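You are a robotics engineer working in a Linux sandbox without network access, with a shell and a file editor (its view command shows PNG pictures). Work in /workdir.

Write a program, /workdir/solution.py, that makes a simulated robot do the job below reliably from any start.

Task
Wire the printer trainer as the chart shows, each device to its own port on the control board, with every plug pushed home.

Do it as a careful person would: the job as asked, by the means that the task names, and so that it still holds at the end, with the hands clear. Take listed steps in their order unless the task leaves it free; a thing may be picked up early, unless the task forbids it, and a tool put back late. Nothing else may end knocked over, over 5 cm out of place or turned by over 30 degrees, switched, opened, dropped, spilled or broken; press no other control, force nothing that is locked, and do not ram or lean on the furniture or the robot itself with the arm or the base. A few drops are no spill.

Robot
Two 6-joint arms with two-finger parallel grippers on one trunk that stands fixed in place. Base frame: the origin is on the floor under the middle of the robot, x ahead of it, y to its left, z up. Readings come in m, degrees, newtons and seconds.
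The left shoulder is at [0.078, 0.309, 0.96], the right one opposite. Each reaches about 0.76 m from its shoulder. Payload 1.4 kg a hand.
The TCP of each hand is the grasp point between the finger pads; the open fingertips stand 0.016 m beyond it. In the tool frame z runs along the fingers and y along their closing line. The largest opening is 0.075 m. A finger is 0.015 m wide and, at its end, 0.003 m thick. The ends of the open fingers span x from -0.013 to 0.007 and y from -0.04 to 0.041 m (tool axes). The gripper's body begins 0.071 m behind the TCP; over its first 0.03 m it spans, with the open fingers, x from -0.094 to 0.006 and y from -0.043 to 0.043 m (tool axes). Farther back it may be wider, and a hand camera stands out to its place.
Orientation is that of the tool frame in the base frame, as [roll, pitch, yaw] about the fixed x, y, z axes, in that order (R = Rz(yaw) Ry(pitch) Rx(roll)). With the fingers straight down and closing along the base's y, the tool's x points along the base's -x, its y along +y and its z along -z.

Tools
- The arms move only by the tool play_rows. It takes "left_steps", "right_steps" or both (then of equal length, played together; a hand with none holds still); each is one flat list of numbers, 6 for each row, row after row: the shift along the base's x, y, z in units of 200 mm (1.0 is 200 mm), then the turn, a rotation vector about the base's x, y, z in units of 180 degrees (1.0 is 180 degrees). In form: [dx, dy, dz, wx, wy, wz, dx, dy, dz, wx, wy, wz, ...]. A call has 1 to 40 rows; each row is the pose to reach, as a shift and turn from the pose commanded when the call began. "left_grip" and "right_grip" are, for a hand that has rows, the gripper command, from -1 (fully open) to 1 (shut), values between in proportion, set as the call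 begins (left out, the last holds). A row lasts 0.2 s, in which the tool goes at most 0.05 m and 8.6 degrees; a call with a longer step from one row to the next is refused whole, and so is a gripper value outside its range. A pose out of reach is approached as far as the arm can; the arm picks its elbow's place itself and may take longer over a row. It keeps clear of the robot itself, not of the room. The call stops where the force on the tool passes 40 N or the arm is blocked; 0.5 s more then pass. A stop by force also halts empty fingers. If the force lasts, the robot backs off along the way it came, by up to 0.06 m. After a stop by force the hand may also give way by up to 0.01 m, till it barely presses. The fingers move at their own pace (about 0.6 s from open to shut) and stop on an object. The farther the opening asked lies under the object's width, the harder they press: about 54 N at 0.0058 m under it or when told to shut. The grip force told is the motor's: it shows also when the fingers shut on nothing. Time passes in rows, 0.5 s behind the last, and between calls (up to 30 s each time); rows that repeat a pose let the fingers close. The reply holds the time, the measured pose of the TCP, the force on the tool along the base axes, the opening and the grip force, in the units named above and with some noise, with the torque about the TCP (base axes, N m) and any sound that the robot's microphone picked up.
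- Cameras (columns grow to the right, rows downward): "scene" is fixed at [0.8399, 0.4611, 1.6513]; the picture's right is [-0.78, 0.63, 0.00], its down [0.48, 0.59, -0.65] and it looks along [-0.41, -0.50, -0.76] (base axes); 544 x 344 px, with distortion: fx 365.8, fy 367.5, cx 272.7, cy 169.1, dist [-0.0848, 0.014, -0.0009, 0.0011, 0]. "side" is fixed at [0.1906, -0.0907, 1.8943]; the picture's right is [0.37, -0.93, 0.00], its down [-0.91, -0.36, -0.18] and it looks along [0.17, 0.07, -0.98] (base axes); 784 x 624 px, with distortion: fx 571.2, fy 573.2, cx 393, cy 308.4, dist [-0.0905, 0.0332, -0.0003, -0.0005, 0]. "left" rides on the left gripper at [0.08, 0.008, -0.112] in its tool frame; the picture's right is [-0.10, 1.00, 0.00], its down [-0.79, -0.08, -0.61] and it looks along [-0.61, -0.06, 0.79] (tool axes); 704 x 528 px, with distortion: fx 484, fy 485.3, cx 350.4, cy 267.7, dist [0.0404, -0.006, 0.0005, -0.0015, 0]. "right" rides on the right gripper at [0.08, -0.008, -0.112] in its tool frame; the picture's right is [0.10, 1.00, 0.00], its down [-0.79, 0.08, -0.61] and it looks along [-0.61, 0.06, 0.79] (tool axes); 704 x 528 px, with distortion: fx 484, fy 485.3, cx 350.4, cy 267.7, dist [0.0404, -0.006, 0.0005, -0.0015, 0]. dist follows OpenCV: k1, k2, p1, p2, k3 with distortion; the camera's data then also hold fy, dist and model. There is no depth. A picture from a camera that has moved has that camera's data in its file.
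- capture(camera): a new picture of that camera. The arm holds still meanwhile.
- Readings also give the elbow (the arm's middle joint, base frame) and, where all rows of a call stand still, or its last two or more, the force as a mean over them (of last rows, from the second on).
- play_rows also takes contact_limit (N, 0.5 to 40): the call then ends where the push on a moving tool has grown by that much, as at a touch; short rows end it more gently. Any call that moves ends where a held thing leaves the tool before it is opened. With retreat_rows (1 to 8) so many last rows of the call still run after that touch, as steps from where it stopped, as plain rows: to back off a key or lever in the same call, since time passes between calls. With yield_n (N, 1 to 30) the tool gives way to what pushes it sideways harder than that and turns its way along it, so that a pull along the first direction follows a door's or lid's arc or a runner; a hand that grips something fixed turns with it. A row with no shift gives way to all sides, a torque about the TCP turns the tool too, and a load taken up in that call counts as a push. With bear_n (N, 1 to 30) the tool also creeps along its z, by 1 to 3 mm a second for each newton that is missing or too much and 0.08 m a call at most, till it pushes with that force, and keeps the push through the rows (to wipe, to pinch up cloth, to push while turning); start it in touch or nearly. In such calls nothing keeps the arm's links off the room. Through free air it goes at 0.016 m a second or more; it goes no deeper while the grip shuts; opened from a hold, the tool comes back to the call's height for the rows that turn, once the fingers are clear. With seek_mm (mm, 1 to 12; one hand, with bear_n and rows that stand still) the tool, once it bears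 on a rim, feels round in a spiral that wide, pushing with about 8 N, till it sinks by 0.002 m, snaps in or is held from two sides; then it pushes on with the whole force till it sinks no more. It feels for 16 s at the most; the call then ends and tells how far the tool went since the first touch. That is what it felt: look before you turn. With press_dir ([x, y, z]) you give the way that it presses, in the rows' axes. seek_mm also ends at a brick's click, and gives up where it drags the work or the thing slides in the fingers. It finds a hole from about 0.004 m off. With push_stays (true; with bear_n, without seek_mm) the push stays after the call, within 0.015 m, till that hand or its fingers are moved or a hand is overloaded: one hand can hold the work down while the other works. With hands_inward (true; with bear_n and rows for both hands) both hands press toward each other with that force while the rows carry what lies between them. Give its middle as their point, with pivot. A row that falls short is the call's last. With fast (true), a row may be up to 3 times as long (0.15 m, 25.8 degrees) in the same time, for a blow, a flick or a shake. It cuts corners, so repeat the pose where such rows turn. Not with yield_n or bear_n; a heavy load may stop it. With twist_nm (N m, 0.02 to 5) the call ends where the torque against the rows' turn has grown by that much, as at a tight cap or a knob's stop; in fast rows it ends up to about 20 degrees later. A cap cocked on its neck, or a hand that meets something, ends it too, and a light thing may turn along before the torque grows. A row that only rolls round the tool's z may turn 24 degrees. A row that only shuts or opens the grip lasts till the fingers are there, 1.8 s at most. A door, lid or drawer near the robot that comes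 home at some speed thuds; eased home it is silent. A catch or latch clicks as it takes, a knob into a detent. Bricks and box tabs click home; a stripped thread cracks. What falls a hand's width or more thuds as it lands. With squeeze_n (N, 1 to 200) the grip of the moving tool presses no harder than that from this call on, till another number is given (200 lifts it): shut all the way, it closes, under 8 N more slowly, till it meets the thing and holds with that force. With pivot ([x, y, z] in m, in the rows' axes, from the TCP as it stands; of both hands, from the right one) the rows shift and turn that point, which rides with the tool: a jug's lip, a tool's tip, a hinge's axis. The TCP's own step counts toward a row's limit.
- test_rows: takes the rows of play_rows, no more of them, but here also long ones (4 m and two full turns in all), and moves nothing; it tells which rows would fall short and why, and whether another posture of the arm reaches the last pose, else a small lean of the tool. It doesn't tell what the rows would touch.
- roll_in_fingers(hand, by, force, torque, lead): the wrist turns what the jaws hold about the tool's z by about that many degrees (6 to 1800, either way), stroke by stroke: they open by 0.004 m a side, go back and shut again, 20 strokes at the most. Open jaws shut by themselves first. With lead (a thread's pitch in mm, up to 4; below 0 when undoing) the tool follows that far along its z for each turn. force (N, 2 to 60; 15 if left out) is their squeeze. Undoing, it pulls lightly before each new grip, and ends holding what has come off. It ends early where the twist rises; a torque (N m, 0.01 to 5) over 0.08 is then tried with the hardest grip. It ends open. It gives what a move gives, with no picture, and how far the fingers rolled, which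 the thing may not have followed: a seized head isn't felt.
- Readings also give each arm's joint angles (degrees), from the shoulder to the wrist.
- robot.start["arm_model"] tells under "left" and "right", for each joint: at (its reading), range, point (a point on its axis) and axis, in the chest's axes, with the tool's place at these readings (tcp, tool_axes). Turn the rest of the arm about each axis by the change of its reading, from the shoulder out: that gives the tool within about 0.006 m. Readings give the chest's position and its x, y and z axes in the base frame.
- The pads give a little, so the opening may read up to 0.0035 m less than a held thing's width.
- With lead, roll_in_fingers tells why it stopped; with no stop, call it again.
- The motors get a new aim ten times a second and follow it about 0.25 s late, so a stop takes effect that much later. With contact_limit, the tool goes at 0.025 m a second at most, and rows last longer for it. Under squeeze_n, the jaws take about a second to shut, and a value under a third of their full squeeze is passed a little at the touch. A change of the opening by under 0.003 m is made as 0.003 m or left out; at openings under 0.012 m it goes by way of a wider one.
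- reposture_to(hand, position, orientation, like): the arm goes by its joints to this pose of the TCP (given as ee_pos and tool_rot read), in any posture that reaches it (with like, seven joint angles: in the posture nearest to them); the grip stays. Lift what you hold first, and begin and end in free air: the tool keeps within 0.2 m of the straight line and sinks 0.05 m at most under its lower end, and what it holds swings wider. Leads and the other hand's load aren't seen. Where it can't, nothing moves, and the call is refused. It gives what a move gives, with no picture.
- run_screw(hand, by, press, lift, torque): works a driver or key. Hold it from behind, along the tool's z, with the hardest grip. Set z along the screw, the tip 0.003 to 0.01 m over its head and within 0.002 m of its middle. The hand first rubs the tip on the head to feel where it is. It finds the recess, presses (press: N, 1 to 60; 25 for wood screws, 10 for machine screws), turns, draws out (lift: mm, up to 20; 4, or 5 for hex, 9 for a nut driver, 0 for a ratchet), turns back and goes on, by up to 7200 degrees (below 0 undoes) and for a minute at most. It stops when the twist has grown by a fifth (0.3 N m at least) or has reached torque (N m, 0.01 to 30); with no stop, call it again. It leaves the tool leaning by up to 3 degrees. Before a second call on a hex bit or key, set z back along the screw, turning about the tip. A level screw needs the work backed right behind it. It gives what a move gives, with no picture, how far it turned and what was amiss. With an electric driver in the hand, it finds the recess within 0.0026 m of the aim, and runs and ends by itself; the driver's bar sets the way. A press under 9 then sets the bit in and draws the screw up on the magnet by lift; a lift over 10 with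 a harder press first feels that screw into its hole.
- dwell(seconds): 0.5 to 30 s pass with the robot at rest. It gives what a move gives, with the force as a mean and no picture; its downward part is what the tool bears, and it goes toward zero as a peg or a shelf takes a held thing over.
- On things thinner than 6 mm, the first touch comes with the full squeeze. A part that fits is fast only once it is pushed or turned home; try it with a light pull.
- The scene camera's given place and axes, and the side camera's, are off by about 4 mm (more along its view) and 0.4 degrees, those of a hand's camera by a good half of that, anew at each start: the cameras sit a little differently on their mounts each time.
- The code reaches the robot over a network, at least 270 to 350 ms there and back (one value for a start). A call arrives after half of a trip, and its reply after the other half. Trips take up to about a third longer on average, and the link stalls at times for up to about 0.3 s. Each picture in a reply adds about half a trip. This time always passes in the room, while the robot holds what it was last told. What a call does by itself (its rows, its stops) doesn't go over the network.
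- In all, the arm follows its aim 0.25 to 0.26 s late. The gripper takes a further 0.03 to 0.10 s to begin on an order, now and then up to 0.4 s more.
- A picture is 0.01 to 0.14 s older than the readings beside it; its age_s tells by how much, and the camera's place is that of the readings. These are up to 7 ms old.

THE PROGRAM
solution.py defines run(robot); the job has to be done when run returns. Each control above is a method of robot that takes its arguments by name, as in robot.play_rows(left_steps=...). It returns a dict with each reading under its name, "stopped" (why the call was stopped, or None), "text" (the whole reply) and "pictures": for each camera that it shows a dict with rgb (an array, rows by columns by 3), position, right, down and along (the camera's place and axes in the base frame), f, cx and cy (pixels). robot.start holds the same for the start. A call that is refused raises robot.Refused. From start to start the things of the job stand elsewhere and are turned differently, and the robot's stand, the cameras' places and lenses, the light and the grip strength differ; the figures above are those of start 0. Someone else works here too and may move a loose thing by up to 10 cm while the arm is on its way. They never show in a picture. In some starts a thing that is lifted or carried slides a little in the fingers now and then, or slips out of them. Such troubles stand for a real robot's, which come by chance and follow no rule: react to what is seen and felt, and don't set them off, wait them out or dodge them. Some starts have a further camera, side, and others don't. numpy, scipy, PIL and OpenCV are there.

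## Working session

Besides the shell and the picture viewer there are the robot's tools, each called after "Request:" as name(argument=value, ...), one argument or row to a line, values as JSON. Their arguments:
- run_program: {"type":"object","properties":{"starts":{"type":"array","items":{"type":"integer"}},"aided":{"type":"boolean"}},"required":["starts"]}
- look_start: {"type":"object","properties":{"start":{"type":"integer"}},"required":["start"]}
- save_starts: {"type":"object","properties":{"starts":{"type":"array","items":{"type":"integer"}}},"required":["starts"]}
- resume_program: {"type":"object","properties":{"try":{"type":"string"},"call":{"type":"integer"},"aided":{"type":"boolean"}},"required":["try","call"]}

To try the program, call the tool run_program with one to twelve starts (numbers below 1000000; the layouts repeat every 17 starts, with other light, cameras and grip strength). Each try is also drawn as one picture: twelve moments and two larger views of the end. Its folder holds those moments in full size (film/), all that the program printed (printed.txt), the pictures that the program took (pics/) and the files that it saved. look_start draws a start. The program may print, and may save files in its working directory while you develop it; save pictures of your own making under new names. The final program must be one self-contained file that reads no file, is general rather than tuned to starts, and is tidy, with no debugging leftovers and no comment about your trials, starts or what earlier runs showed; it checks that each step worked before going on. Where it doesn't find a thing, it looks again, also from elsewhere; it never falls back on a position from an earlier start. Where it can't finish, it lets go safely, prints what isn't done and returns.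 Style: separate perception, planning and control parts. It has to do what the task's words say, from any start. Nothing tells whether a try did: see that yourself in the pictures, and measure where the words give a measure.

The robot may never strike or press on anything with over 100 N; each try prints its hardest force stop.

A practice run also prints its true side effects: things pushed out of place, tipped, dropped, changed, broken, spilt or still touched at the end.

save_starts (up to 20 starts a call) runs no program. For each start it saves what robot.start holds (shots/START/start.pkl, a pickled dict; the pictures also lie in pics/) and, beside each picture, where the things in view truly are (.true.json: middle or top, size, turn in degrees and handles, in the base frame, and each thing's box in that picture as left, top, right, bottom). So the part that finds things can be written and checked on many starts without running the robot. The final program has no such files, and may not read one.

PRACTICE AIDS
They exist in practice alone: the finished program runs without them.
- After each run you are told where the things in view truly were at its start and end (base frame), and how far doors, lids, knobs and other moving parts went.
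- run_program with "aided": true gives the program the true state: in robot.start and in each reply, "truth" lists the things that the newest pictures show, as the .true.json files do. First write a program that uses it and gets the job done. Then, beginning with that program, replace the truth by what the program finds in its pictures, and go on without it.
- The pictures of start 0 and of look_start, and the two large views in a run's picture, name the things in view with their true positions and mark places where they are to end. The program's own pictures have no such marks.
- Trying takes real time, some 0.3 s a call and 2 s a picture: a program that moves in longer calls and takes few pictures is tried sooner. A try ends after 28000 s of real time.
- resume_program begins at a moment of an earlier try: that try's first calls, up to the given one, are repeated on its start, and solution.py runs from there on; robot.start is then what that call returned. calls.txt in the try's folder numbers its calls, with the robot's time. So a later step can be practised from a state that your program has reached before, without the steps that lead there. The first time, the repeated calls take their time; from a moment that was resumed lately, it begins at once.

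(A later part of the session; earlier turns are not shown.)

```bash
cd /workdir; cat src/a_models.py src/b_views.py
```

```text
"""Wires the printer trainer: every lead joins a device to its own port, as the chart shows.

Each plug is picked up as it lies, tipped in the fingers against an edge of the trainer until it
points along them, and pushed into its socket until it snaps.

Parts: models, perception, planning, control, task.  Lengths are in m, angles in rad.  Unless said
otherwise, poses are in the trainer's frame: origin on the table under the middle of its plate, x away
from the robot, y to the left, z up.
"""
import copy
import itertools
from contextlib import suppress
from dataclasses import dataclass, replace

import cv2
import numpy as np
from numpy.linalg import inv, norm
from scipy.spatial.distance import cdist
from scipy.spatial.transform import Rotation

MM, DEG = 1e-3, np.pi / 180
UP = np.array([0.0, 0.0, 1.0])


class Setback(Exception):
    """A step did not come off as planned."""


# ======================================================================================== MODELS
# ---------------------------------------------------------------------------------------- geometry

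def rotation(vector):
    """Rotation matrices of rotation vectors (..., 3)."""
    vector = np.asarray(vector, float)
    return Rotation.from_rotvec(vector.reshape(-1, 3)).as_matrix().reshape(vector.shape + (3,))


def about(axis, angle):
    """Rotation matrices about the axis 0, 1 or 2."""
    return rotation(np.asarray(angle, float)[..., None] * np.eye(3)[axis])


def pose(place=(0, 0, 0), turn=np.eye(3)):
    place, turn = np.asarray(place, float), np.asarray(turn, float)
    out = np.zeros(np.broadcast_shapes(place.shape[:-1], turn.shape[:-2]) + (4, 4))
    out[..., :3, :3], out[..., :3, 3], out[..., 3, 3] = turn, place, 1
    return out


def carry(frame, points):
    """Points (n, 3) of the frames (..., 4, 4) in the outer frame: (..., n, 3)."""
    return np.asarray(points) @ np.swapaxes(frame[..., :3, :3], -1, -2) + frame[..., None, :3, 3]


def shifted(frame, by):
    return pose(frame[..., :3, 3] + by, frame[..., :3, :3])


def nudged(frame, step):
    """The frame shifted by step[:3] and turned about its own origin by step[3:]."""
    return pose(frame[..., :3, 3] + step[..., :3], rotation(step[..., 3:]) @ frame[..., :3, :3])


def offset(frame, start):
    """The step that nudges start to frame."""
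    turn = frame[..., :3, :3] @ np.swapaxes(start[..., :3, :3], -1, -2)
    vector = Rotation.from_matrix(turn.reshape(-1, 3, 3)).as_rotvec().reshape(turn.shape[:-1])
    return np.concatenate([frame[..., :3, 3] - start[..., :3, 3], vector], -1)


def unit(vector):
    return vector / (norm(vector, axis=-1, keepdims=True) + 1e-12)


def squared_up(matrix):
    left, _, right = np.linalg.svd(matrix)
    return left @ right


def grid(*axes):
    """All combinations of the given values, one a row."""
    return np.stack(np.meshgrid(*axes, indexing='ij'), -1).reshape(-1, len(axes)).astype(float)


def corners(low, high):
    return grid(*zip(low, high))


def within(points, box, margin=0.0):
    """Whether points are over a box, at least the margin from its sides."""
    return ((points[..., :2] > box[0, :2] + margin) & (points[..., :2] < box[1, :2] - margin)).all(-1)


def level(direction):
    """Level unit vectors toward these directions."""
    return np.stack([np.cos(direction), np.sin(direction), 0 * direction], -1)


def bearing(vector):
    return np.arctan2(vector[..., 1], vector[..., 0])


def ramp(value, zero, one):
    return np.clip((value - zero) / (one - zero), 0, 1)


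# ---------------------------------------------------------------------------------------- trainer

TABLE_HEIGHT = 0.74
TABLE = np.array([[-220, -570, -30], [420, 570, 0]]) * MM
PLATE = np.array([[-135, -200, 0], [135, 200, 12]]) * MM
BOARD = np.array([[-125.1, -150, 12], [-35.05, 150, 22.1]]) * MM
PORTS = ['X', 'Y', 'Z', 'E', 'STOP', 'FAN', 'HEAT']
DEVICES = ['Z MOTOR', 'FAN', 'X MOTOR', 'EXTRUDER', 'HEATER', 'Y MOTOR', 'END STOP']
CHART = [('X', 'X MOTOR', 'black'), ('Y', 'Y MOTOR', 'black'), ('Z', 'Z MOTOR', 'black'),
         ('E', 'EXTRUDER', 'black'), ('STOP', 'END STOP', 'yellow'), ('FAN', 'FAN', 'blue'),
         ('HEAT', 'HEATER', 'red')]
WIDER = {'black': 4.05 * MM, 'yellow': 0, 'blue': 0, 'red': 0}  # four pins against two


@dataclass(eq=False)
class Socket:
    name: str
    colour: str
    mouth: np.ndarray
    filled: bool = False

    def hole(self):
        return np.array([4.25 * MM + WIDER[self.colour] / 2, 3.15 * MM])

    def shell(self):
        return np.array([8.85 * MM + WIDER[self.colour] / 2, 8.1 * MM])


def make_connections():
    """The (port, device socket) pair of each line of the chart."""
    return [(Socket('port ' + port, colour, np.array([-56.1, 120 - 40 * PORTS.index(port), 34.75]) * MM),
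             Socket(device, colour, np.array([22.95, 165 - 55 * DEVICES.index(device), 28.8]) * MM))
            for port, device, colour in CHART]


def fixtures(sockets):
    """The trainer's solid parts: (box, the colour of lead that it could be taken for)."""
    def part(near, far, y, half, top, colour=None):
        return np.array([[near, y - half, 12], [far, y + half, top]]) * MM, colour

    parts = [(PLATE, None), (BOARD, None)]
    for socket in sockets:
        (x, y, top), (long, short) = socket.mouth / MM, socket.shell() / MM
        parts.append(part(x - long, x + long, y, short, top))
        if socket.name.startswith('port'):
            parts.append(part(-108, -92, y, 8, 31 if socket.colour == 'black' else 25, 'black'))
        elif socket.colour == 'black':
            parts += [part(60, 102.5, y, 21, 47, 'black'), part(75, 87, y, 6, 62)]
        else:
            parts += {'blue': [part(61, 102, y, 20, 23, 'black')], 'red': [part(61, 90, y, 15, 34, 'black')],
                      'yellow': [part(61, 86, y, 16, 14, 'red'), part(71, 83, y, 12, 26, 'black')]}[socket.colour]
    return parts


# ---------------------------------------------------------------------------------------- leads
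# A plug's frame lies in the front face of its body: z along the nose, y along its width.

NOSE_LENGTH, BODY_LENGTH, BOOT_LENGTH, PLUG_THICKNESS = 8 * MM, 20 * MM, 7 * MM, 12 * MM
CABLE_LENGTH, CABLE_RADIUS = 0.33, 2 * MM
BOOT_BOX = np.array([[-3, -3, -27], [3, 3, -20]]) * MM
COLOURS = list(WIDER)


def plug_width(colour):
    return 13 * MM + WIDER[colour]


def body_box(colour):
    half = np.array([PLUG_THICKNESS, plug_width(colour)]) / 2
    return np.array([[*-half, -BODY_LENGTH], [*half, 0]])


def nose_box(colour):
    half = np.array([6 * MM, 8 * MM + WIDER[colour]]) / 2
    return np.array([[*-half, 0], [*half, NOSE_LENGTH]])


def plug_turn(direction, dip=0.0, roll=0.0):
    """Axes of a plug whose nose points toward the direction, and down by the dip."""
    return about(2, direction) @ about(1, np.pi / 2 + np.asarray(dip)) @ about(2, np.pi + np.asarray(roll))


def plug_middle(frame):
    return frame[..., :3, 3] - frame[..., :3, 2] * BODY_LENGTH / 2


def plug_tail(frame):
    return frame[..., :3, 3] - frame[..., :3, 2] * (BODY_LENGTH + BOOT_LENGTH)


def seated(socket, heading=np.pi / 2):
    """Pose of a plug that is home; it fits at headings of plus and minus a right angle."""
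    return pose(socket.mouth, hand_turn(heading, 0.0))


# ---------------------------------------------------------------------------------------- chart
# The chart is a tent card.  Its frame lies in the middle of its lower edge: y to the left, z up the face.

CHART_SIZE, CHART_SLOPE = np.array([420, 300]) * MM, 60 * DEG
CHART_BARS, CHART_BAR_ENDS = {'red': 30 * MM, 'blue': 63 * MM, 'yellow': 96 * MM}, np.array([-65, 117]) * MM
BEHIND_TRAINER = np.array([[170, -330, 0], [450, 300, 270]]) * MM  # kept out of until the chart is found


def chart_frame(place):
    """Frames for places (..., 3): x, y and yaw."""
    return pose(place * [1, 1, 0], about(2, place[..., 2]) @ about(1, np.pi / 2 - CHART_SLOPE))


def chart_slices(frame, count=20):
    """Level slices through the tent, each given by its corners."""
    half, length = CHART_SIZE[0] / 2 + 8 * MM, CHART_SIZE[1]
    back = unit(frame[:3, 2] * [1, 1, 0]) * length * np.cos(CHART_SLOPE)
    steps = np.linspace(0, length, count + 1)
    faces = [carry(frame, grid([0], [-half, half], steps[i:i + 2])) for i in range(count)]
    return [np.r_[face, face + back] for face in faces]


# ---------------------------------------------------------------------------------------- scene

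@dataclass(eq=False)
class Plug:
    """A loose plug as last seen."""
    colour: str
    frame: np.ndarray
    quality: float = 0.0

    def middle(self):
        return plug_middle(self.frame)

    def solid(self):
        return carry(self.frame, np.r_[corners(*body_box(self.colour)), corners(*nose_box(self.colour))])


@dataclass
class Hold:
    """A plug in the fingers: the middle of its body in the tool frame, and its angle from the fingers.

    The angle is positive with the nose toward the camera's side.
    """
    colour: str
    middle: np.ndarray
    angle: float
    sideways: bool = False  # held by its wide faces
    gauged: bool = False  # its distance from the camera is known well

    def middles(self, steps):
        return SWIVEL + about(1, steps[..., 3]) @ (self.middle - SWIVEL) + steps[..., :3]

    def frame(self, steps=np.zeros(4)):
        """The plug's pose in the tool frame, after it has slid by steps[:3] and swivelled by steps[3]."""
        turn = about(1, self.angle + steps[..., 3]) @ about(2, self.sideways * np.pi / 2)
        return pose(self.middles(steps), turn) @ pose([0, 0, BODY_LENGTH / 2])

    def moved(self, step):
        return Hold(self.colour, self.middles(step), self.angle + step[3], self.sideways)

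    def turned(self, angle):
        return self.moved(np.array([0, 0, 0, angle - self.angle]))

    def tip(self):
        return carry(self.frame(), [[0, 0, NOSE_LENGTH]])[0]

    def width(self):
        return PLUG_THICKNESS if self.sideways else plug_width(self.colour)


class Scene:
    """What is known of the table."""

    def __init__(self):
        self.connections = make_connections()
        self.sockets = [socket for pair in self.connections for socket in pair]
        self.chart = None
        self.loose = []

    def solids(self):
        """What stands on the trainer: (corners, the colour of lead that it could be taken for)."""
        solids = [(corners(*box), colour) for box, colour in fixtures(self.sockets)]
        for socket in self.sockets:
            if socket.filled:
                solids += [(carry(seated(socket), corners(*body_box(socket.colour))), socket.colour),
                           (carry(seated(socket), corners(*BOOT_BOX)), 'black')]
        return solids

    def relief(self, plugs=()):
        chart = [corners(*BEHIND_TRAINER)] if self.chart is None else chart_slices(self.chart)
        return Relief([solid for solid, _ in self.solids()] + chart + [plug.solid() for plug in plugs])


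class Relief:
    """Heights over the table, as a map."""
    STEP, LOW, SHAPE = 2 * MM, np.array([-0.5, -0.8]), (500, 800)

    def __init__(self, solids):
        self.map = np.zeros(self.SHAPE, np.float32)
        for solid in sorted(solids, key=lambda points: points[:, 2].max()):
            cells = np.round((solid[:, :2] - self.LOW) / self.STEP).astype(np.int32)
            cv2.fillConvexPoly(self.map, cv2.convexHull(np.ascontiguousarray(cells[:, ::-1])), float(solid[:, 2].max()))
        self.widened = {0: self.map}

    def clearance(self, points, margin=0):
        """How far points are above whatever lies within the margin around them."""
        cells = round(margin / self.STEP)
        if cells not in self.widened:
            self.widened[cells] = cv2.dilate(self.map, cv2.getStructuringElement(cv2.MORPH_ELLIPSE, (2 * cells + 1,) * 2))
        index = np.clip((points[..., :2] - self.LOW) / self.STEP + 0.5, 0, np.array(self.SHAPE) - 1).astype(int)
        return points[..., 2] - self.widened[cells][index[..., 0], index[..., 1]]


# ---------------------------------------------------------------------------------------- robot

JOINTS = [0, 1, 3, 4, 5, 6]
FINGERS_DOWN = np.diag([-1.0, 1.0, -1.0])
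# Sections of a finger: tool z, its thickness there, and the tool x of its sloping edge.
FINGER = np.array([[16, 3, -9], [0, 5.5, -22], [-14, 9, -35], [-48, 23, -70], [-71, 25, -94]]) * MM
FINGER_EDGE = 6 * MM
PINCH = np.array([-2, 0, 9]) * MM  # middle of the finger pads' ends
SWIVEL = np.array([-8, 0, 7]) * MM  # a lightly held plug turns about this point


def hand_turn(heading, lean, roll=0.0):
    """Tool axes with the camera looking toward the heading; a positive lean raises the camera's side."""
    return about(2, heading) @ about(0, roll) @ FINGERS_DOWN @ about(1, lean)


def finger_sections(gap, side):
    """Corners (sections, 4, 3) of one finger in the tool frame."""
    return np.array([[[x, side * (gap / 2 + y), z] for x in (FINGER_EDGE, back) for y in (0, thick)]
                     for z, thick, back in FINGER])


class Kinematics:
    """Closed-form kinematics of one arm in the base frame, for arrays of postures (..., 6)."""

    def __init__(self, start, hand):
        model = start['arm_model'][hand]
        points, axes = np.array(model['point'])[JOINTS], np.array(model['axis'])[JOINTS]
        tool_axes = np.array(model['tool_axes'])
        across = unit(np.cross(points[3] - points[2], points[1] - points[2]))
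        # The two arms count some joints the opposite way; postures here count alike for both.
        self.signs = np.sign((axes * [UP, across, across, across, np.cross(across, tool_axes[2]),
                                      tool_axes[2]]).sum(1))
        at = self.posture(model['at'])
        self.limits = np.sort([self.posture(ends) for ends in np.array(model['range']).T], 0)
        chest = pose(start['chest position'], squared_up(np.array(start['chest axes']).T))
        self.base = chest @ pose(points[0])
        wrist = points[4] + axes[4] * ((points[5] - points[4]) @ axes[4])
        flat = (np.array([*points[1:4], wrist]) - points[0]) @ about(2, at[0])
        flat = flat[:, 0] + 1j * flat[:, 2]
        self.shoulder = flat[0]
        self.links = np.diff(flat) * np.exp(1j * np.cumsum(at[1:4]))
        self.tool = tool_axes @ (model['tcp'] - wrist)

    def posture(self, readings):
        middle = np.array([0, 0, 0, 0, np.pi / 2, 0])
        return middle + self.signs * (np.radians(readings)[JOINTS] - middle)

    def readings(self, q):
        middle = np.array([0, 0, 0, 0, np.pi / 2, 0])
        return np.insert(np.degrees(middle + self.signs * (q - middle)), 2, 0)

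    def skeleton(self, q):
        """Shoulder, elbow, end of the forearm and wrist: (..., 4, 3)."""
        steps = self.links * np.exp(-1j * np.cumsum(q[..., 1:4], -1))
        flat = self.shoulder + np.concatenate([0 * steps[..., :1], np.cumsum(steps, -1)], -1)
        points = np.stack([flat.real * np.cos(q[..., :1]), flat.real * np.sin(q[..., :1]), flat.imag], -1)
< truncated lines 373-388 >
...np.exp(-1j * pitch))
        upper, fore = self.links[:2]
        cosine = (abs(span) ** 2 - abs(upper) ** 2 - abs(fore) ** 2) / (2 * abs(upper * fore))
        elbow = np.arccos(np.where(abs(cosine) < 1, cosine, np.nan)) + np.angle(fore / upper)
        shoulder = np.angle(upper + fore * np.exp(-1j * elbow)) - np.angle(span)
        return np.stack([swing, shoulder, elbow, pitch - shoulder - elbow,
                         np.pi / 2 + np.arcsin(np.clip(m[..., 1, 2], -1, 1)),
                         -np.arctan2(m[..., 1, 0], m[..., 1, 1])], -1)

    def jacobian(self, q, point=(0, 0, 0)):
        """Motion (..., 6, joints) of a point of the tool frame."""
        frames = self.forward(q[..., None, :] + np.eye(7, 6, -1) * 1e-6) @ pose(point)
        return np.swapaxes(offset(frames[..., 1:, :, :], frames[..., :1, :, :]), -1, -2) / 1e-6

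    def weight_torque(self, q):
        postures = q[..., None, :] + np.eye(7, 6, -1) * 1e-6
        heights = self.skeleton(postures)[..., 2]
        hand = (self.forward(postures) @ [-0.044, 0, -0.11, 1])[..., 2]
        energy = 9.81 * ((heights[..., 1:] + heights[..., :-1]) / 2 @ [1.47, 0.98, 0.47] + hand)
        return (energy[..., :1] - energy[..., 1:]) / 1e-6


# ==================================================================================== PERCEPTION
# ---------------------------------------------------------------------------------------- pictures

class View:
    """A picture, rid of its distortion, and the pose of its camera (x right, y down, z along)."""

    def __init__(self, picture):
        self.lens = np.array([[picture['f'], 0, picture['cx']],
                              [0, picture.get('fy', picture['f']), picture['cy']], [0, 0, 1.0]])
        source = cv2.initUndistortRectifyMap(self.lens, np.array(picture.get('dist', np.zeros(5)), float), None,
                                             self.lens, picture['rgb'].shape[1::-1], cv2.CV_32FC1)
        self.rgb = cv2.remap(picture['rgb'], *source, cv2.INTER_CUBIC, borderMode=cv2.BORDER_REPLICATE)
        self.pose = pose(picture['position'], squared_up(np.c_[picture['right'], picture['down'], picture['along']]))
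        self.clear = np.ones(self.rgb.shape[:2], bool)  # not hidden by the hand

    def project(self, points, camera=None):
        camera = self.pose if camera is None else camera
        return self.pixels((points - camera[:3, 3]) @ camera[:3, :3])

    def pixels(self, local):
        return local[..., :2] / np.maximum(local[..., 2:], 1e-3) * np.diag(self.lens)[:2] + self.lens[:2, 2]

    def rays(self, pixels):
        flat = (pixels - self.lens[:2, 2]) / np.diag(self.lens)[:2]
        return unit(np.c_[flat, np.ones(len(flat))] @ self.pose[:3, :3].T)

    def at_height(self, pixels, height):
        rays = self.rays(pixels)
        return self.pose[:3, 3] + rays * ((height - self.pose[2, 3]) / np.minimum(rays[:, 2], -1e-3))[:, None]

    def outline(self, solids, camera=None, margin=0):
        """Mask of convex solids, each given by its corners."""
        mask = np.zeros(self.clear.shape, np.uint8)
        for solid in solids:
            pixels = np.clip(self.project(solid.reshape(-1, 3), camera), -5000, 5000)
            cv2.fillConvexPoly(mask, cv2.convexHull(np.round(pixels).astype(np.int32)), 1)
        return cv2.dilate(mask, np.ones((2 * margin + 1,) * 2, np.uint8)) > 0

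    def mask_hand(self, mount, gap):
        fingers = [finger_sections(gap, side) for side in (-1, 1)]
        self.clear = ~self.outline([f[i:i + 2] for f in fingers for i in range(len(f) - 1)], mount, 7)
        self.clear[410:] = self.clear[:4] = self.clear[:, :6] = self.clear[:, -6:] = False


def sample(image, pixels, outside=0.0):
    """The image read between its pixels, for an array (..., 2) of places."""
    flat = pixels.reshape(-1, 2).astype(np.float32)
    rows = np.resize(flat, (len(flat) // 1024 + 1, 1024, 2))
    values = cv2.remap(image.astype(np.float32, copy=False), rows, None, cv2.INTER_LINEAR,
                       borderValue=(outside,) * 4)
    return values.reshape((-1,) + image.shape[2:])[:len(flat)].reshape(pixels.shape[:-1] + image.shape[2:])


def blurred(image, sigma):
    return cv2.GaussianBlur(image.astype(np.float32), (0, 0), sigma)


# ---------------------------------------------------------------------------------------- trainer

def greenness(view):
    red, green, blue = np.moveaxis(blurred(view.rgb, 0.6), -1, 0) + 3
    return ramp(green / red, 1.25, 1.6) * ramp(green / blue, 1.1, 1.3)


def find_trainer(views):
    """Rough pose of the trainer in the base frame, by its green board; None if no picture shows it."""
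    step = 4 * MM
    xs, ys = np.arange(0.1, 0.85, step), np.arange(-0.65, 0.65, step)
    plane = grid(xs, ys, [TABLE_HEIGHT + BOARD[1, 2]])
    green = sum(sample(greenness(v) * v.clear, v.project(plane)) for v in views).reshape(len(xs), len(ys))
    green = np.minimum(green, 1).astype(np.float32)
    around = np.arange(-48, 49) * step
    best, place = 0.0, None
    for yaw in np.arange(-30, 31, 2) * DEG:
        local = abs(grid(around, around, [0]) @ about(2, yaw))[:, :2]
        inside = (local < (BOARD[1] - BOARD[0])[:2] / 2).all(1).reshape(len(around), -1).astype(np.float32)
        cover = blurred(cv2.filter2D(green, -1, inside / inside.sum(), borderType=cv2.BORDER_CONSTANT), 2)
        if cover.max() > best:
            i, j = np.unravel_index(cover.argmax(), cover.shape)
            best, place = cover.max(), pose([xs[i], ys[j], TABLE_HEIGHT], about(2, yaw))
    return place @ pose([-BOARD[:, 0].mean(), 0, 0]) if best > 0.3 else None


class TrainerEdges:
    """Points on the level edges of the plate, the board and the sockets, with their bright sides."""

    def __init__(self, sockets):
        rows = [self.rectangle(np.r_[part[:, :2].mean(0), part[1, 2]], (part[1] - part[0])[:2] / 2, count, 4 * MM, *kind)
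                for part, count, kind in ((PLATE, 40, (-1, 0)), (BOARD, 30, (1, -1)))]
        for socket in sockets:
            if not socket.filled:
                rows.append(self.rectangle(socket.mouth, socket.hole(), 4, 1.2 * MM, 1, 0))
                if socket.mouth[0] < BOARD[1, 0]:
                    rows.append(self.rectangle(socket.mouth, socket.shell(), 4, 2 * MM, -1, 1))
        rows = np.vstack(rows)
        self.points, self.bright, self.facing = rows[:, :3], rows[:, 3:6], rows[:, 6]

    @staticmethod
    def rectangle(middle, half, count, margin, outward, facing):
        """facing: +1 or -1 if the edge shows only from its bright or its dark side, else 0."""
        axes = np.eye(3)
        return [np.r_[middle + side * half[a] * axes[a] + t * axes[1 - a], side * outward * axes[a], facing]
                for a in (0, 1) for side in (-1, 1)
                for t in np.linspace(margin - half[1 - a], half[1 - a] - margin, count)]

    def seen(self, view, camera):
        """Indices, pixels and picture normals of the points that the camera should see."""
        pixels = view.project(self.points, camera)
        along = view.project(self.points + np.cross(UP, self.bright) * MM, camera) - pixels
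        across = view.project(self.points + self.bright * MM, camera) - pixels
        normals = unit(np.c_[-along[:, 1], along[:, 0]])
        normals *= np.sign((normals * across).sum(1))[:, None]
        sight = camera[:3, 3] - self.points
        shown = ((sample(view.clear, pixels) > 0.99) & (sight @ camera[:3, 2] < -0.03)
                 & (self.facing * (sight * self.bright).sum(1) >= 0))
        return np.flatnonzero(shown), pixels[shown], normals[shown]

    def search(self, view, camera):
        """Wide search for the camera's pose: shifts of the picture at several rolls and distances."""
        image = cv2.pyrDown(np.log(blurred(view.rgb[..., 0], 0.7) + 12))
        gx, gy = cv2.Sobel(image, cv2.CV_32F, 1, 0) / 8, cv2.Sobel(image, cv2.CV_32F, 0, 1) / 8
        size, reach = np.hypot(gx, gy) + 1e-6, 45
        layers = []
        for angle in np.arange(16) * np.pi / 8:
            layer = ramp(size, 0, 0.12) * ramp((gx * np.cos(angle) + gy * np.sin(angle)) / size, 0.8, 1)
            layer = cv2.dilate((layer * view.clear[::2, ::2]).astype(np.float32), np.ones((3, 3)))
            layers.append(np.pad(blurred(layer, 1), reach + 1))
        best, found = -1, camera
        for roll, ahead in grid(np.arange(-9, 9.1, 1.5) * DEG, [-0.018, 0, 0.018]):
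            trial = camera @ pose([0, 0, ahead], about(2, roll))
            _, pixels, normals = self.seen(view, trial)
            bins = np.round(np.arctan2(normals[:, 1], normals[:, 0]) * 8 / np.pi).astype(int) % 16
            votes = np.zeros((2 * reach + 1,) * 2, np.float32)
            for (u, v), k in zip(np.round(pixels / 2).astype(int) + 1, bins):
                votes += layers[k][v:v + 2 * reach + 1, u:u + 2 * reach + 1]
            if votes.max() > best:
                v, u = np.array(np.unravel_index(votes.argmax(), votes.shape)) - reach
                best, found = votes.max(), trial @ pose(turn=rotation(np.array([v, -u, 0]) * 1.74 / view.lens[0, 0]))
        return found

    def fit(self, view, camera, expected, spread, reaches):
        """Draws the camera's pose onto the edges.  Gives the pose, its information and the share matched."""
        soft, plain = np.log(blurred(view.rgb[..., 0], 0.7) + 12), blurred(view.rgb[..., 0], 0.6) / 100
        weight, information, share = inv(spread), np.zeros((6, 6)), 0.0
        for reach in reaches:
            index, pixels, normals = self.seen(view, camera)
            if len(index) < 12:
                return expected, np.zeros((6, 6)), 0.0
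            pixels, found = rising_edges(soft if reach > 2 else plain, pixels, normals, reach)
            points, pixels, normals = self.points[index[found]], pixels[found], normals[found]
            for _ in range(4):
                misses = np.array([((view.project(points, c) - pixels) * normals).sum(1)
                                   for c in nudged(camera, np.eye(7, 6, -1) * 1e-6)])
                slope = (misses[1:] - misses[0]) / 1e-6
                trust = 1 / (1 + (misses[0] / (0.2 * reach)) ** 2)
                information = (slope * trust) @ slope.T
                pull = slope @ (trust * misses[0]) + weight @ offset(camera, expected)
                camera = nudged(camera, -np.linalg.solve(information + weight, pull))
            share = (abs(misses[0]) < 0.7).sum() / len(index)
        return camera, information, share


def rising_edges(image, pixels, normals, reach):
    """The strongest step from dark to bright along each normal, and whether there is one."""
    steps = np.arange(-reach - 1, reach + 1.01, 0.5)
    line = pixels[:, None] + steps[:, None] * normals[:, None]
    along = np.c_[-normals[:, 1], normals[:, 0]][:, None]
    profile = np.mean([sample(image, line + k * along, np.nan) for k in (-1, 0, 1)], 0)
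    rise = np.nan_to_num(profile[:, 2:] - profile[:, :-2])
    peak = (rise[:, 1:-1] >= rise[:, :-2]) & (rise[:, 1:-1] > rise[:, 2:])
    score = peak * np.minimum(rise[:, 1:-1], 0.3) * (1 - 0.5 * abs(steps[2:-2]) / reach)
    best = score.argmax(1)
    before, top, after = (rise[np.arange(len(best)), best + k] for k in (0, 1, 2))
    shift = steps[best + 2] + 0.25 * (before - after) / np.minimum(before - 2 * top + after, -1e-9)
    return pixels + np.clip(shift, -reach, reach)[:, None] * normals, score.max(1) > 0.03


class Calibration:
    """Where an arm truly is, learnt from its camera's pictures of the trainer (a Kalman filter).

    The state holds each joint's offset, sag and play, the camera's mount and the trainer's place.
    """

    def __init__(self, kinematics, trainer, mount):
        self.kinematics, self.trainer, self.nominal_mount = kinematics, trainer, mount
        self.state = np.r_[np.zeros(6), 0, 0.05, -0.1, 0.55, 0.4, 0, 0.2, 0.07, 0.02, 0.1, 0.1, 0.1, np.zeros(10)] * DEG
        self.spread = np.diag(np.r_[np.array([1.5, 1.5, 1.5, 2.5, 3, 3, 0.01, 0.1, 0.15, 0.4, 0.4, 0.1] + [0.1] * 6) * DEG,
                                    [2 * MM] * 3, [0.25 * DEG] * 3, 12 * MM, 12 * MM, 4 * MM, 2 * DEG] ** 2)
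        self.pictures = 0

    def errors(self, q, driven, state):
        return state[..., :6] + state[..., 6:12] * self.kinematics.weight_torque(q) - state[..., 12:18] * driven

    def place(self, state=None):
        """The trainer's pose in the base frame."""
        state = self.state if state is None else state
        return nudged(self.trainer, np.insert(state[..., 24:], [3, 3], 0, -1))

    def mount(self, state=None):
        state = self.state if state is None else state
        return self.nominal_mount @ nudged(np.eye(4), state[..., 18:24])

    def tool(self, q, driven=0, state=None):
        """True tool poses for joint readings; driven tells which way each motor presses (-1 to 1)."""
        state = self.state if state is None else state
        return inv(self.place(state)) @ self.kinematics.forward(q + self.errors(q, driven, state))

    def posture(self, tool, driven=0, margin=4 * DEG):
        """Joint readings that give these true tool poses; NaN where they are out of reach."""
        q = self.kinematics.inverse(self.place() @ tool)
        q = q - self.errors(np.nan_to_num(q), driven, self.state)
        low, high = self.kinematics.limits
        within = ((q > low + margin) & (q < high - margin)).all(-1) & (q[..., 2] > 25 * DEG)
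        return np.where(within[..., None], q, np.nan)

    def update(self, view, q, driven, edges):
        """Sets the view's pose, from the trainer's edges as far as they show, and learns from it."""
        def predict(state):
            states = state + np.eye(29, 28, -1) * 1e-6
            cameras = self.tool(q, driven, states) @ self.mount(states)
            return cameras[0], offset(cameras[1:], cameras[0]).T / 1e-6

        expected, slope = predict(self.state)
        noise = slope[:, :6] @ slope[:, :6].T * (0.07 * DEG) ** 2
        spread = slope @ self.spread @ slope.T + noise
        view.pose = expected
        if self.pictures < 3:
            camera, information, share = edges.fit(view, edges.search(view, expected), expected, spread, (8, 6, 4, 3, 2, 2))
        else:
            camera, information, share = edges.fit(view, expected, expected, spread, (7, 4, 3, 2, 2))
        step = offset(camera, expected)
        view.share, view.step = share, step
        if share < (0.5 if self.pictures < 4 else 0.35) or step @ inv(spread) @ step > 60:
            return False
        before, predicted = self.state, expected
        for _ in range(3):
            total = slope @ self.spread @ slope.T + noise + inv(information + np.eye(6))
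            gain = self.spread @ slope.T @ inv(total)
            self.state = before + gain @ (offset(camera, predicted) + slope @ (self.state - before))
            predicted, slope = predict(self.state)
        self.spread = self.spread - gain @ total @ gain.T
        self.pictures += 1
        view.pose = camera
        return True
```

```bash
cd /workdir; cat src/c_plugs.py
```

```text
# ---------------------------------------------------------------------------------------- colours

def plate_white(view):
    """Colour of the blank plate in this picture; None if too little of it shows."""
    blank = np.r_[grid(np.arange(-120, 0, 10), [-185, -170, -160, 160, 190], [12]),
                  grid([-24, -14], np.arange(-190, 191, 10), [12])] * MM
    pixels = view.project(blank)
    pixels = pixels[sample(view.clear, pixels) > 0.99]
    if len(pixels) < 12:
        return None
    colours = sample(view.rgb, pixels)
    return np.median(colours[colours[:, 0] >= np.median(colours[:, 0])], 0)


def colour_maps(view, white):
    """How far each pixel has the colour of each lead, or of a plug's nose (0 to 1)."""
    rgb = blurred(view.rgb, 0.7) / white.astype(np.float32)
    value = rgb.max(-1)
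    around = cv2.blur(cv2.morphologyEx(value, cv2.MORPH_CLOSE, np.ones((61, 61), np.uint8)), (15, 15))
    red, green, blue = np.moveaxis(np.log(blurred(rgb, 0.6) + 0.03), -1, 0)
    tint = np.maximum(np.maximum(abs(red - green), abs(green - blue)), abs(red - blue))
    maps = {'black': ramp(value / np.clip(around, 0.42, 0.72), 0.75, 0.45) * ramp(tint, 0.5, 0.25),
            'red': ramp(red - green, 0.25, 0.8) * ramp(blue - green, 0.35, 0.2) * ramp(green - blue, 0.7, 0.4),
            'yellow': ramp(green - blue, 0.3, 1.0) * ramp(red - green, 0.6, 0.4) * ramp(red - green, -0.2, -0.05),
            'blue': ramp(blue - red, 0.25, 0.8) * ramp(blue - green, 0.05, 0.25)}
    ground = cv2.medianBlur(np.clip(value[::2, ::2] * 128, 0, 255).astype(np.uint8), 41) / np.float32(128)
    ground = np.clip(cv2.resize(ground, value.shape[::-1]), 0.45, 0.8)
    maps['nose'] = (0.5 * ramp(value / ground, 0.6, 0.9) + 0.5 * ramp(value / ground, 1.0, 1.3)) * ramp(tint, 0.5, 0.3)
    return maps


class Evidence:
    """What a picture says for and against leads (-1 to 1), given the things that hide or resemble them."""

    def __init__(self, view, white, scene):
        self.view, self.white, self.eye = view, white, view.pose[:3, 3]
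        self.colours = colour_maps(view, white)
        self.shading = blurred(view.rgb, 0.7) / white.astype(np.float32)
        self.shade = np.sqrt(blurred(self.shading.max(-1), 1.2))
        self.cover = np.full(view.clear.shape, 9.0, np.float32)  # distance of the nearest standing thing
        beyond, on_plate = self.grounds(scene)
        self.alike = {colour: beyond.copy() for colour in COLOURS} | {'nose': beyond | on_plate}
        for solid, colour in scene.solids()[2:]:
            depths = (solid - self.eye) @ view.pose[:3, 2]
            if depths.min() > 0.01:
                mask = view.outline([solid], margin=3)
                self.cover[mask] = np.minimum(self.cover[mask], depths.mean())
                self.alike[colour or 'nose'] |= mask
        self.layers = {}

    def grounds(self, scene):
        """Masks of the pixels that show the chart or something off the table, and of those on the plate."""
        rows, columns = np.mgrid[2:self.cover.shape[0]:4, 2:self.cover.shape[1]:4]
        pixels = np.c_[columns.ravel(), rows.ravel()]

        def on(box, margin=0.0):
            return within(self.view.at_height(pixels, box[1, 2]), box, margin)

        beyond = ~on(TABLE, 3 * MM)
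        if scene.chart is not None:
            eye, rays = carry(inv(scene.chart), [self.eye])[0], self.view.rays(pixels) @ scene.chart[:3, :3]
            reach = -eye[0] / rays[:, 0]
            hits = eye[1:] + reach[:, None] * rays[:, 1:] - [0, CHART_SIZE[1] / 2]
            beyond |= (reach > 0) & (abs(hits) < CHART_SIZE / 2 + 5 * MM).all(1)
        return [cv2.resize(mask.reshape(rows.shape).astype(np.uint8), self.cover.shape[::-1]) > 0
                for mask in (beyond, on(PLATE) & ~on(BOARD))]

    def without(self, plugs):
        """The evidence that is left when these plugs are accounted for."""
        rest = copy.copy(self)
        solids = [np.r_[plug.solid(), carry(plug.frame, corners(*BOOT_BOX))] for plug in plugs if self.shows(plug.middle())]
        taken = self.view.outline(solids, margin=2)
        rest.alike, rest.layers = {colour: mask | taken for colour, mask in self.alike.items()}, {}
        return rest

    def votes(self, colour):
        return np.minimum(2 * self.colours[colour] - 1, np.where(self.alike[colour], 0.15, 1)) * self.view.clear

    def layer(self, colour, blur):
        """Votes for the colour, for a nose and for a boot, with the cover's distance."""
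        if (colour, blur) not in self.layers:
            votes = blurred(np.dstack([self.votes(kind) for kind in (colour, 'nose', 'black')]), blur)
            self.layers[colour, blur] = np.dstack([votes, self.cover])
        return self.layers[colour, blur]

    def clutter(self):
        """Where any lead shows, with a rim round it."""
        if 'clutter' not in self.layers:
            votes = np.max([self.votes(colour) for colour in COLOURS], 0).astype(np.float32)
            self.layers['clutter'] = cv2.dilate(ramp(votes, 0.2, 0.8), np.ones((7, 7), np.uint8))
        return self.layers['clutter']

    def steps(self, colour):
        """The shading, with how far an edge at each pixel counts for a plug of the colour."""
        if colour not in self.layers:
            weight = self.view.clear * np.where(self.alike[colour], np.float32(0.4), 1)
            self.layers[colour] = np.dstack([self.shading, weight])
        return self.layers[colour]

    def read(self, layer, local):
        """Votes at points of the camera's frame; none is against a point that may be hidden."""
        values = sample(layer, self.view.pixels(local))
        return np.maximum(values[..., :-1], np.where(local[..., 2:] > values[..., -1:], 0, -1))

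    def local(self, points):
        return (points - self.eye) @ self.view.pose[:3, :3]

    def shows(self, points):
        return sample(self.view.clear, self.view.project(points)) > 0.5


def climb(score, spread, rounds=10, count=160, start=None):
    """The step that scores best, found by drawing ever closer round the best of random steps."""
    generator = np.random.default_rng(0)
    best = middle = np.zeros(len(spread)) if start is None else start
    scatter = np.diag(np.square(spread))
    for _ in range(rounds):
        steps = np.r_[[best, middle], generator.multivariate_normal(middle, scatter, count, method='cholesky')]
        scores = score(steps)
        elite = steps[np.argsort(-scores)[:count // 8]]
        scatter = 0.25 * scatter + 0.75 * (elite - middle).T @ (elite - middle) / len(elite)
        best, middle = elite[0], elite.mean(0)
    return best, scores.max()


# ---------------------------------------------------------------------------------------- chart

def find_chart(sights):
    """The chart's frame by its three coloured bars; None if they do not show."""
    along = np.linspace(*CHART_BAR_ENDS + [3 * MM, -3 * MM], 12)
    ys = np.r_[along, CHART_BAR_ENDS + [-12 * MM, 12 * MM]]
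    weights = np.r_[np.ones(12), -2, -2] / 12

    def score(places, blur):
        frames, total = chart_frame(places), 0
        for colour, height in CHART_BARS.items():
            points = carry(frames, grid([0], ys, [height]))
            votes = sum(sample(blurred(s.colours[colour] * s.view.clear, blur), s.view.project(points)) for s in sights)
            total = total + np.sqrt(np.maximum(votes @ weights, 0))
        return total

    seeds = grid(np.arange(0.1, 0.34, 5 * MM), np.arange(-0.16, 0.161, 0.02), np.arange(-24, 25, 3) * DEG)
    start = seeds[score(seeds, 3).argmax()]
    place, value = climb(lambda places: score(places, 1.5), [4 * MM, 12 * MM, 2 * DEG], 6, start=start)
    return chart_frame(place) if value > 0.8 else None


# ---------------------------------------------------------------------------------------- plugs

def blocked(points, eyes, box):
    """Whether a box stands between points (n, m, 3) and their eyes (n, 3)."""
    inverse = 1 / (eyes[:, None] - points + np.float32(1e-9))
    one, other = (box[0] - points) * inverse, (box[1] - points) * inverse
    enter, leave = np.minimum(one, other), np.maximum(one, other)
    enter = np.maximum(np.maximum(enter[..., 0], enter[..., 1]), enter[..., 2])
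    return np.minimum(np.minimum(leave[..., 0], leave[..., 1]), leave[..., 2]) > np.maximum(enter, 0)


class Block:
    """A rounded box with sample points on the three faces and nine edges that show from its upper corner."""
    CORNERS = np.array([[1, 1], [1, -1], [-1, 1]])  # the inner edge and the two of the outline

    def __init__(self, box, radius, count, hiders):
        self.middle, self.half, self.radius = box.mean(0), (box[1] - box[0]) / 2, radius
        self.hiders = [hider.astype(np.float32) for hider in hiders]
        cells = (np.arange(count) * 2 + 1) / count - 1
        self.faces = np.concatenate([np.roll(grid([1], cells, cells), a, 1) for a in range(3)]) * self.half
        self.areas = 4 * self.half.prod() / self.half / count ** 2
        edges = np.array([[np.roll(grid(np.linspace(-0.8, 0.8, 5), [i], [j]), a, 1) for i, j in self.CORNERS] for a in range(3)])
        self.edges = edges * (self.half - radius)
        self.borders = (edges == 1).all(2)

    def turned(self, points, eyes):
        """The points mirrored to the side of each eye, and which of them nothing hides."""
        points = (self.middle + np.sign(eyes - self.middle)[:, None] * points).astype(np.float32)
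        return points, ~np.any([blocked(points, eyes, hider) for hider in self.hiders], 0)

    def patches(self, eyes):
        """Points on the faces, with the area that each stands for as seen from the eye."""
        points, shown = self.turned(self.faces, eyes)
        sight = eyes - self.middle
        slant = np.maximum(abs(sight) - self.half, 0) / norm(sight, axis=1, keepdims=True)
        return points, shown * np.repeat(slant * self.areas, len(self.faces) // 3, 1)

    def outlines(self, eyes):
        """Points on the edges (eyes, direction, corner, along, 3), and which of them show."""
        sight = abs(eyes - self.middle)
        bulge = np.zeros((len(eyes), 3, 3, 1, 3))
        for a in range(3):
            others = [(a + 1) % 3, (a + 2) % 3]
            bulge[:, a, :, 0][..., others] = unit(sight[:, others[::-1]])[:, None] * self.CORNERS
            bulge[:, a, 0, 0, others] = np.sqrt(0.5)
        points, shown = self.turned((self.edges + self.radius * bulge).reshape(len(eyes), -1, 3), eyes)
        facing = ((sight > self.half)[:, None, None] & self.borders).any(-1)
        return points.reshape(-1, 3, 3, 5, 3), shown.reshape(-1, 3, 3, 5) & facing[..., None]


class PlugModel:
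    """Scores poses of a plug against pictures."""
    TRAIL = (np.outer([22, 25.5, 30, 36], [0, 0, -1]) * MM).astype(np.float32)  # boot and first stretch of cable
    TRAIL_AREAS = np.array([35, 30, 30, 20]) * MM ** 2
    FULL_AREA, FULL_LENGTH = 450 * MM ** 2, 100 * MM

    def __init__(self, colour):
        self.colour = colour
        body, nose = body_box(colour), nose_box(colour)
        self.body, self.nose = Block(body, 1.1 * MM, 4, [nose, BOOT_BOX]), Block(nose, 0.5 * MM, 3, [body])
        self.corners = np.r_[corners(*body), corners(*nose)]

    def areas(self, sight, local, eyes, distance):
        """Votes of the faces less their unevenness, weighted by the room that they take up in the picture."""
        layer, total = sight.layer(self.colour, 2.0), 0
        for kind, block in enumerate((self.body, self.nose)):
            points, areas = block.patches(eyes)
            points = carry(local, points)
            shade = sample(sight.shade, sight.view.pixels(points)).reshape(len(eyes), 3, -1)
            weights = areas.reshape(shade.shape) + 1e-12
            uneven = abs(shade - np.average(shade, 2, weights)[..., None]).reshape(areas.shape)
            total = total + ((sight.read(layer, points)[..., kind] - ramp(uneven, 0.01, 0.1)) * areas).sum(1)
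        trail = np.broadcast_to(self.TRAIL, (len(eyes), 4, 3))
        areas = self.TRAIL_AREAS * ~blocked(trail, eyes, self.nose.hiders[0]) * norm(unit(eyes)[:, :2], axis=1)[:, None]
        total = total + (sight.read(layer, carry(local, trail))[..., ::2].max(-1) * areas).sum(1)
        return total * (distance / norm(eyes - self.body.middle, axis=1)) ** 2 / self.FULL_AREA

    def edges(self, sight, local, eyes, masked):
        """Steps of brightness or colour across the edges."""
        total = 0
        for block in (self.body, self.nose):
            points, shown = block.outlines(eyes)
            if block is self.nose:
                shown &= points[..., 2] > 0.9 * MM
            pixels = sight.view.pixels(carry(local, points.reshape(len(eyes), -1, 3))).reshape(-1, 3, 3, 5, 2)
            along = pixels[..., -1, :] - pixels[..., 0, :]
            across = unit(along)[..., None, ::-1] * np.float32([1, -1])
            one, other = (sample(sight.steps(self.colour), pixels + side * across) for side in (1, -1))
            step = norm(((one - other)[..., :3] * shown[..., None]).sum(-2), axis=-1) / np.maximum(shown.sum(-1), 1)
            weight = (shown * np.minimum(one[..., 3], other[..., 3]) if masked else shown).mean(-1)
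            # An inner edge that falls together with the outline must not count twice.
            apart = abs(((pixels[:, :, 1:, 2] - pixels[:, :, :1, 2]) * across[:, :, :1, 0]).sum(-1))
            weight[:, :, 0] *= ramp(np.where(weight[:, :, 1:] > 0, apart, 9).min(-1), 2, 5)
            length = norm(along, axis=-1) * norm(eyes, axis=1)[:, None, None] / sight.view.lens[0, 0] / 0.7
            total = total + (np.log1p(step / 0.02) / 3.3 * weight * length).sum((1, 2))
        return total / self.FULL_LENGTH

    def score(self, frames, sights, around, edges=1.0, masked=True):
        """Sum over the pictures, each good for about one, of poses near a point."""
        total = 0
        for sight in sights:
            local = (inv(sight.view.pose) @ frames).astype(np.float32)
            eyes = -(local[:, None, :3, 3] @ local[:, :3, :3])[:, 0]
            total = total + self.areas(sight, local, eyes, norm(sight.eye - around))
            if edges:
                total = total + edges * self.edges(sight, local, eyes, masked)
        return total / (1 + edges)


MODELS = {colour: PlugModel(colour) for colour in COLOURS}
PLUG_TURNS = np.concatenate([plug_turn(*grid(np.arange(count) / count * 2 * np.pi, [dip * DEG], np.arange(4) * np.pi / 4).T)
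                             for dip, count in ((-65, 6), (-40, 12), (-18, 16), (0, 20), (18, 16), (40, 12), (62, 8), (85, 3))])


def resting(frames, model, relief):
    """Log prior of poses: a plug does not sink into things, and mostly lies flat on them."""
    heights = relief.clearance(carry(frames, model.corners))
    lowest, second_face = heights.min(1), np.sort(heights[:, :8], 1)[:, 3]
    return (-0.3 * ramp(-lowest, 0.5 * MM, 8 * MM) - 0.1 * ramp(lowest, 0.5 * MM, 6 * MM)
            - 0.05 * ramp(lowest, 0, 40 * MM) - 0.1 * ramp(second_face, 1 * MM, 6 * MM))


def refine_plug(colour, frame, sights, relief, spread=(2 * MM, 9 * DEG), rounds=8):
    """The plug that fits best near a pose."""
    model, back = MODELS[colour], pose([0, 0, BODY_LENGTH / 2])
    middle = frame @ inv(back)

    def score(steps):
        frames = nudged(middle, steps) @ back
        return model.score(frames, sights, middle[:3, 3]) + resting(frames, model, relief)

    step, value = climb(score, np.repeat(spread, 3), rounds, 120)
    return Plug(colour, nudged(middle, step) @ back, value)


def realign_plug(plug, sight):
    """The plug shifted over the table to where this picture shows it; its quality is that in this picture."""
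    def score(steps):
        frames = shifted(plug.frame, np.c_[steps, np.zeros(len(steps))])
        return MODELS[plug.colour].score(frames, [sight], plug.middle()) - (norm(steps, axis=1) / 0.03) ** 2

    step, value = climb(score, [4 * MM] * 2, 5)
    return Plug(plug.colour, shifted(plug.frame, [*step, 0]), value)


def fit_plug(colour, middle, sights, relief):
    """The plug that fits best with its body about a point, however it is turned."""
    model, back = MODELS[colour], pose([0, 0, BODY_LENGTH / 2])
    middles = pose(middle, PLUG_TURNS)
    scores = model.score(middles @ back, sights, middle, edges=0)
    middles = np.repeat(middles[np.argsort(-scores)[:150]], 8, 0)
    frames = nudged(middles, np.random.default_rng(0).normal(0, np.repeat([2.5 * MM, 6 * DEG], 3), (1200, 6))) @ back
    scores = model.score(frames, sights, middle, edges=0) + resting(frames, model, relief)
    fits = []
    for _ in range(4):
        best = frames[scores.argmax()]
        fits.append(refine_plug(colour, best, sights, relief, (1.5 * MM, 10 * DEG), 4))
        scores = np.where(frames[:, :3, 2] @ best[:3, 2] > 0.8, -9, scores)
    best = max(fits, key=lambda plug: plug.quality).frame
    return max((refine_plug(colour, best @ pose(turn=about(2, roll)), sights, relief, (1.2 * MM, 8 * DEG), 6)
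                for roll in (0, np.pi / 3, -np.pi / 3)), key=lambda plug: plug.quality)


def blob_votes(sight, colour, points):
    """Whether a patch of the colour, as thick as a plug's body, shows at each point."""
    thickness = [cv2.distanceTransform(((sight.colours[colour] > level) & sight.view.clear).astype(np.uint8), cv2.DIST_L2, 3)
                 for level in (0.55, 0.15)]
    local = sight.local(points)
    pixels = sight.view.pixels(local)
    values = sample(np.dstack(thickness + [sight.alike[colour], sight.cover]), pixels)
    radii = values[:, :2] * local[:, 2:] / sight.view.lens[0, 0]
    votes = ((2 * ramp(radii, 1.5 * MM, 6 * MM) - 1) * (radii < 16 * MM) - [0, 0.25]).max(1)
    return np.clip(votes, np.where(local[:, 2] > values[:, 3], 0, -1), 1 - 0.8 * values[:, 2]) * sample(sight.view.clear, pixels)


def showing_best(sights, point):
    """The few pictures that show a point from nearest."""
    return sorted((sight for sight in sights if sight.shows(point)), key=lambda sight: norm(sight.eye - point))[:5]


def find_plugs(colour, sights, points, relief, most):
    """Loose plugs of a colour with their bodies near some of the points, the surest first."""
    prior = -0.25 * ramp(relief.clearance(points), 7 * MM, 30 * MM)
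    plugs, votes = [], sum(blob_votes(sight, colour, points) for sight in sights)
    for _ in range(most + 3):
        best = (votes + prior).argmax()
        if (votes + prior)[best] < 0.6 or len(plugs) == most:
            break
        showing = showing_best(sights, points[best])
        plug = fit_plug(colour, points[best], showing, relief)
        plug.total = (votes + prior)[best]; plug.views = len(showing)
        prior[norm(points - points[best], axis=1) < 10 * MM] = -9
        if plug.quality > 0.5 * len(showing) ** 0.8:
            plugs.append(plug)
            prior[norm(points - plug.middle(), axis=1) < 10 * MM] = -9
            sights = [sight.without([plug]) for sight in sights]
            votes = sum(blob_votes(sight, colour, points) for sight in sights)
    return plugs


def resting_places(relief, low, high, height):
    """Points between two corners of the table, up to a height over what is below them."""
    step = 4 * MM
    low, high = np.maximum(low[:2], TABLE[0, :2]), np.minimum(high[:2], TABLE[1, :2])
    points = grid(np.arange(low[0], high[0], step), np.arange(low[1], high[1], step), np.arange(6 * MM, 0.1, step))
    return points[(relief.clearance(points) > 4 * MM) & (relief.clearance(points, 20 * MM) < height)]


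def fit_hold(hold, sight, spread, depth_spread, gap=None):
    """How a plug sits in the fingers, given how it is expected to; also the quality of the fit.

    One picture tells little of the distance: gap(frames) is how far the plug would be from what it has touched.
    """
    model, tool, spread = MODELS[hold.colour], sight.view.tool, np.array(spread)
    tip = carry(tool, [hold.tip()])[0]

    def score(steps):
        frames = tool @ hold.frame(steps)
        depth = (carry(frames, [[0, 0, NOSE_LENGTH]])[:, 0] - tip) @ unit(tip - sight.eye)
        doubt = ((steps / spread) ** 2).sum(1) + (depth / depth_spread) ** 2
        if gap is not None:
            doubt += np.log1p((gap(frames) / (0.7 * MM)) ** 2) * 6
        return model.score(frames, [sight], tip, 2.5, masked=False) - doubt / 80

    seeds = np.random.default_rng(0).normal(0, spread, (3000, 4))
    scores, fits = score(seeds), []
    for _ in range(4):
        start = seeds[scores.argmax()]
        fits.append(climb(score, np.minimum(spread, [2 * MM, 0.5 * MM, 2 * MM, 5 * DEG]), 8, 100, start))
        scores[abs(seeds[:, 3] - start[3]) < spread[3] / 3] = -9
    step, quality = max(fits, key=lambda fit: fit[1])
    return hold.moved(step), quality


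def follow_hold(hold, sight, gap=None):
    """How a plug sits in the fingers now, and the fit's quality.  It stays gauged unless it has slid."""
    fresh, quality = fit_hold(hold, sight, [7 * MM, 0.7 * MM, 7 * MM, 28 * DEG], (4 if gap is None else 10) * MM, gap)
    if gap is None and hold.gauged:
        kept, kept_quality = fit_hold(hold, sight, [2.5 * MM, 0.7 * MM, 2.5 * MM, 3 * DEG], 0.7 * MM)
        if kept_quality > quality - 0.07:
            return replace(kept, gauged=norm(kept.tip() - hold.tip()) < 3 * MM), kept_quality
    return replace(fresh, gauged=gap is not None), quality


def seated_quality(socket, sights):
    """How well the pictures show a plug in a socket, on average; None if none shows the socket."""
    frame = seated(socket)
    showing = showing_best(sights, plug_middle(frame))
    return MODELS[socket.colour].score(frame[None], showing, plug_middle(frame))[0] / len(showing) if showing else None
```

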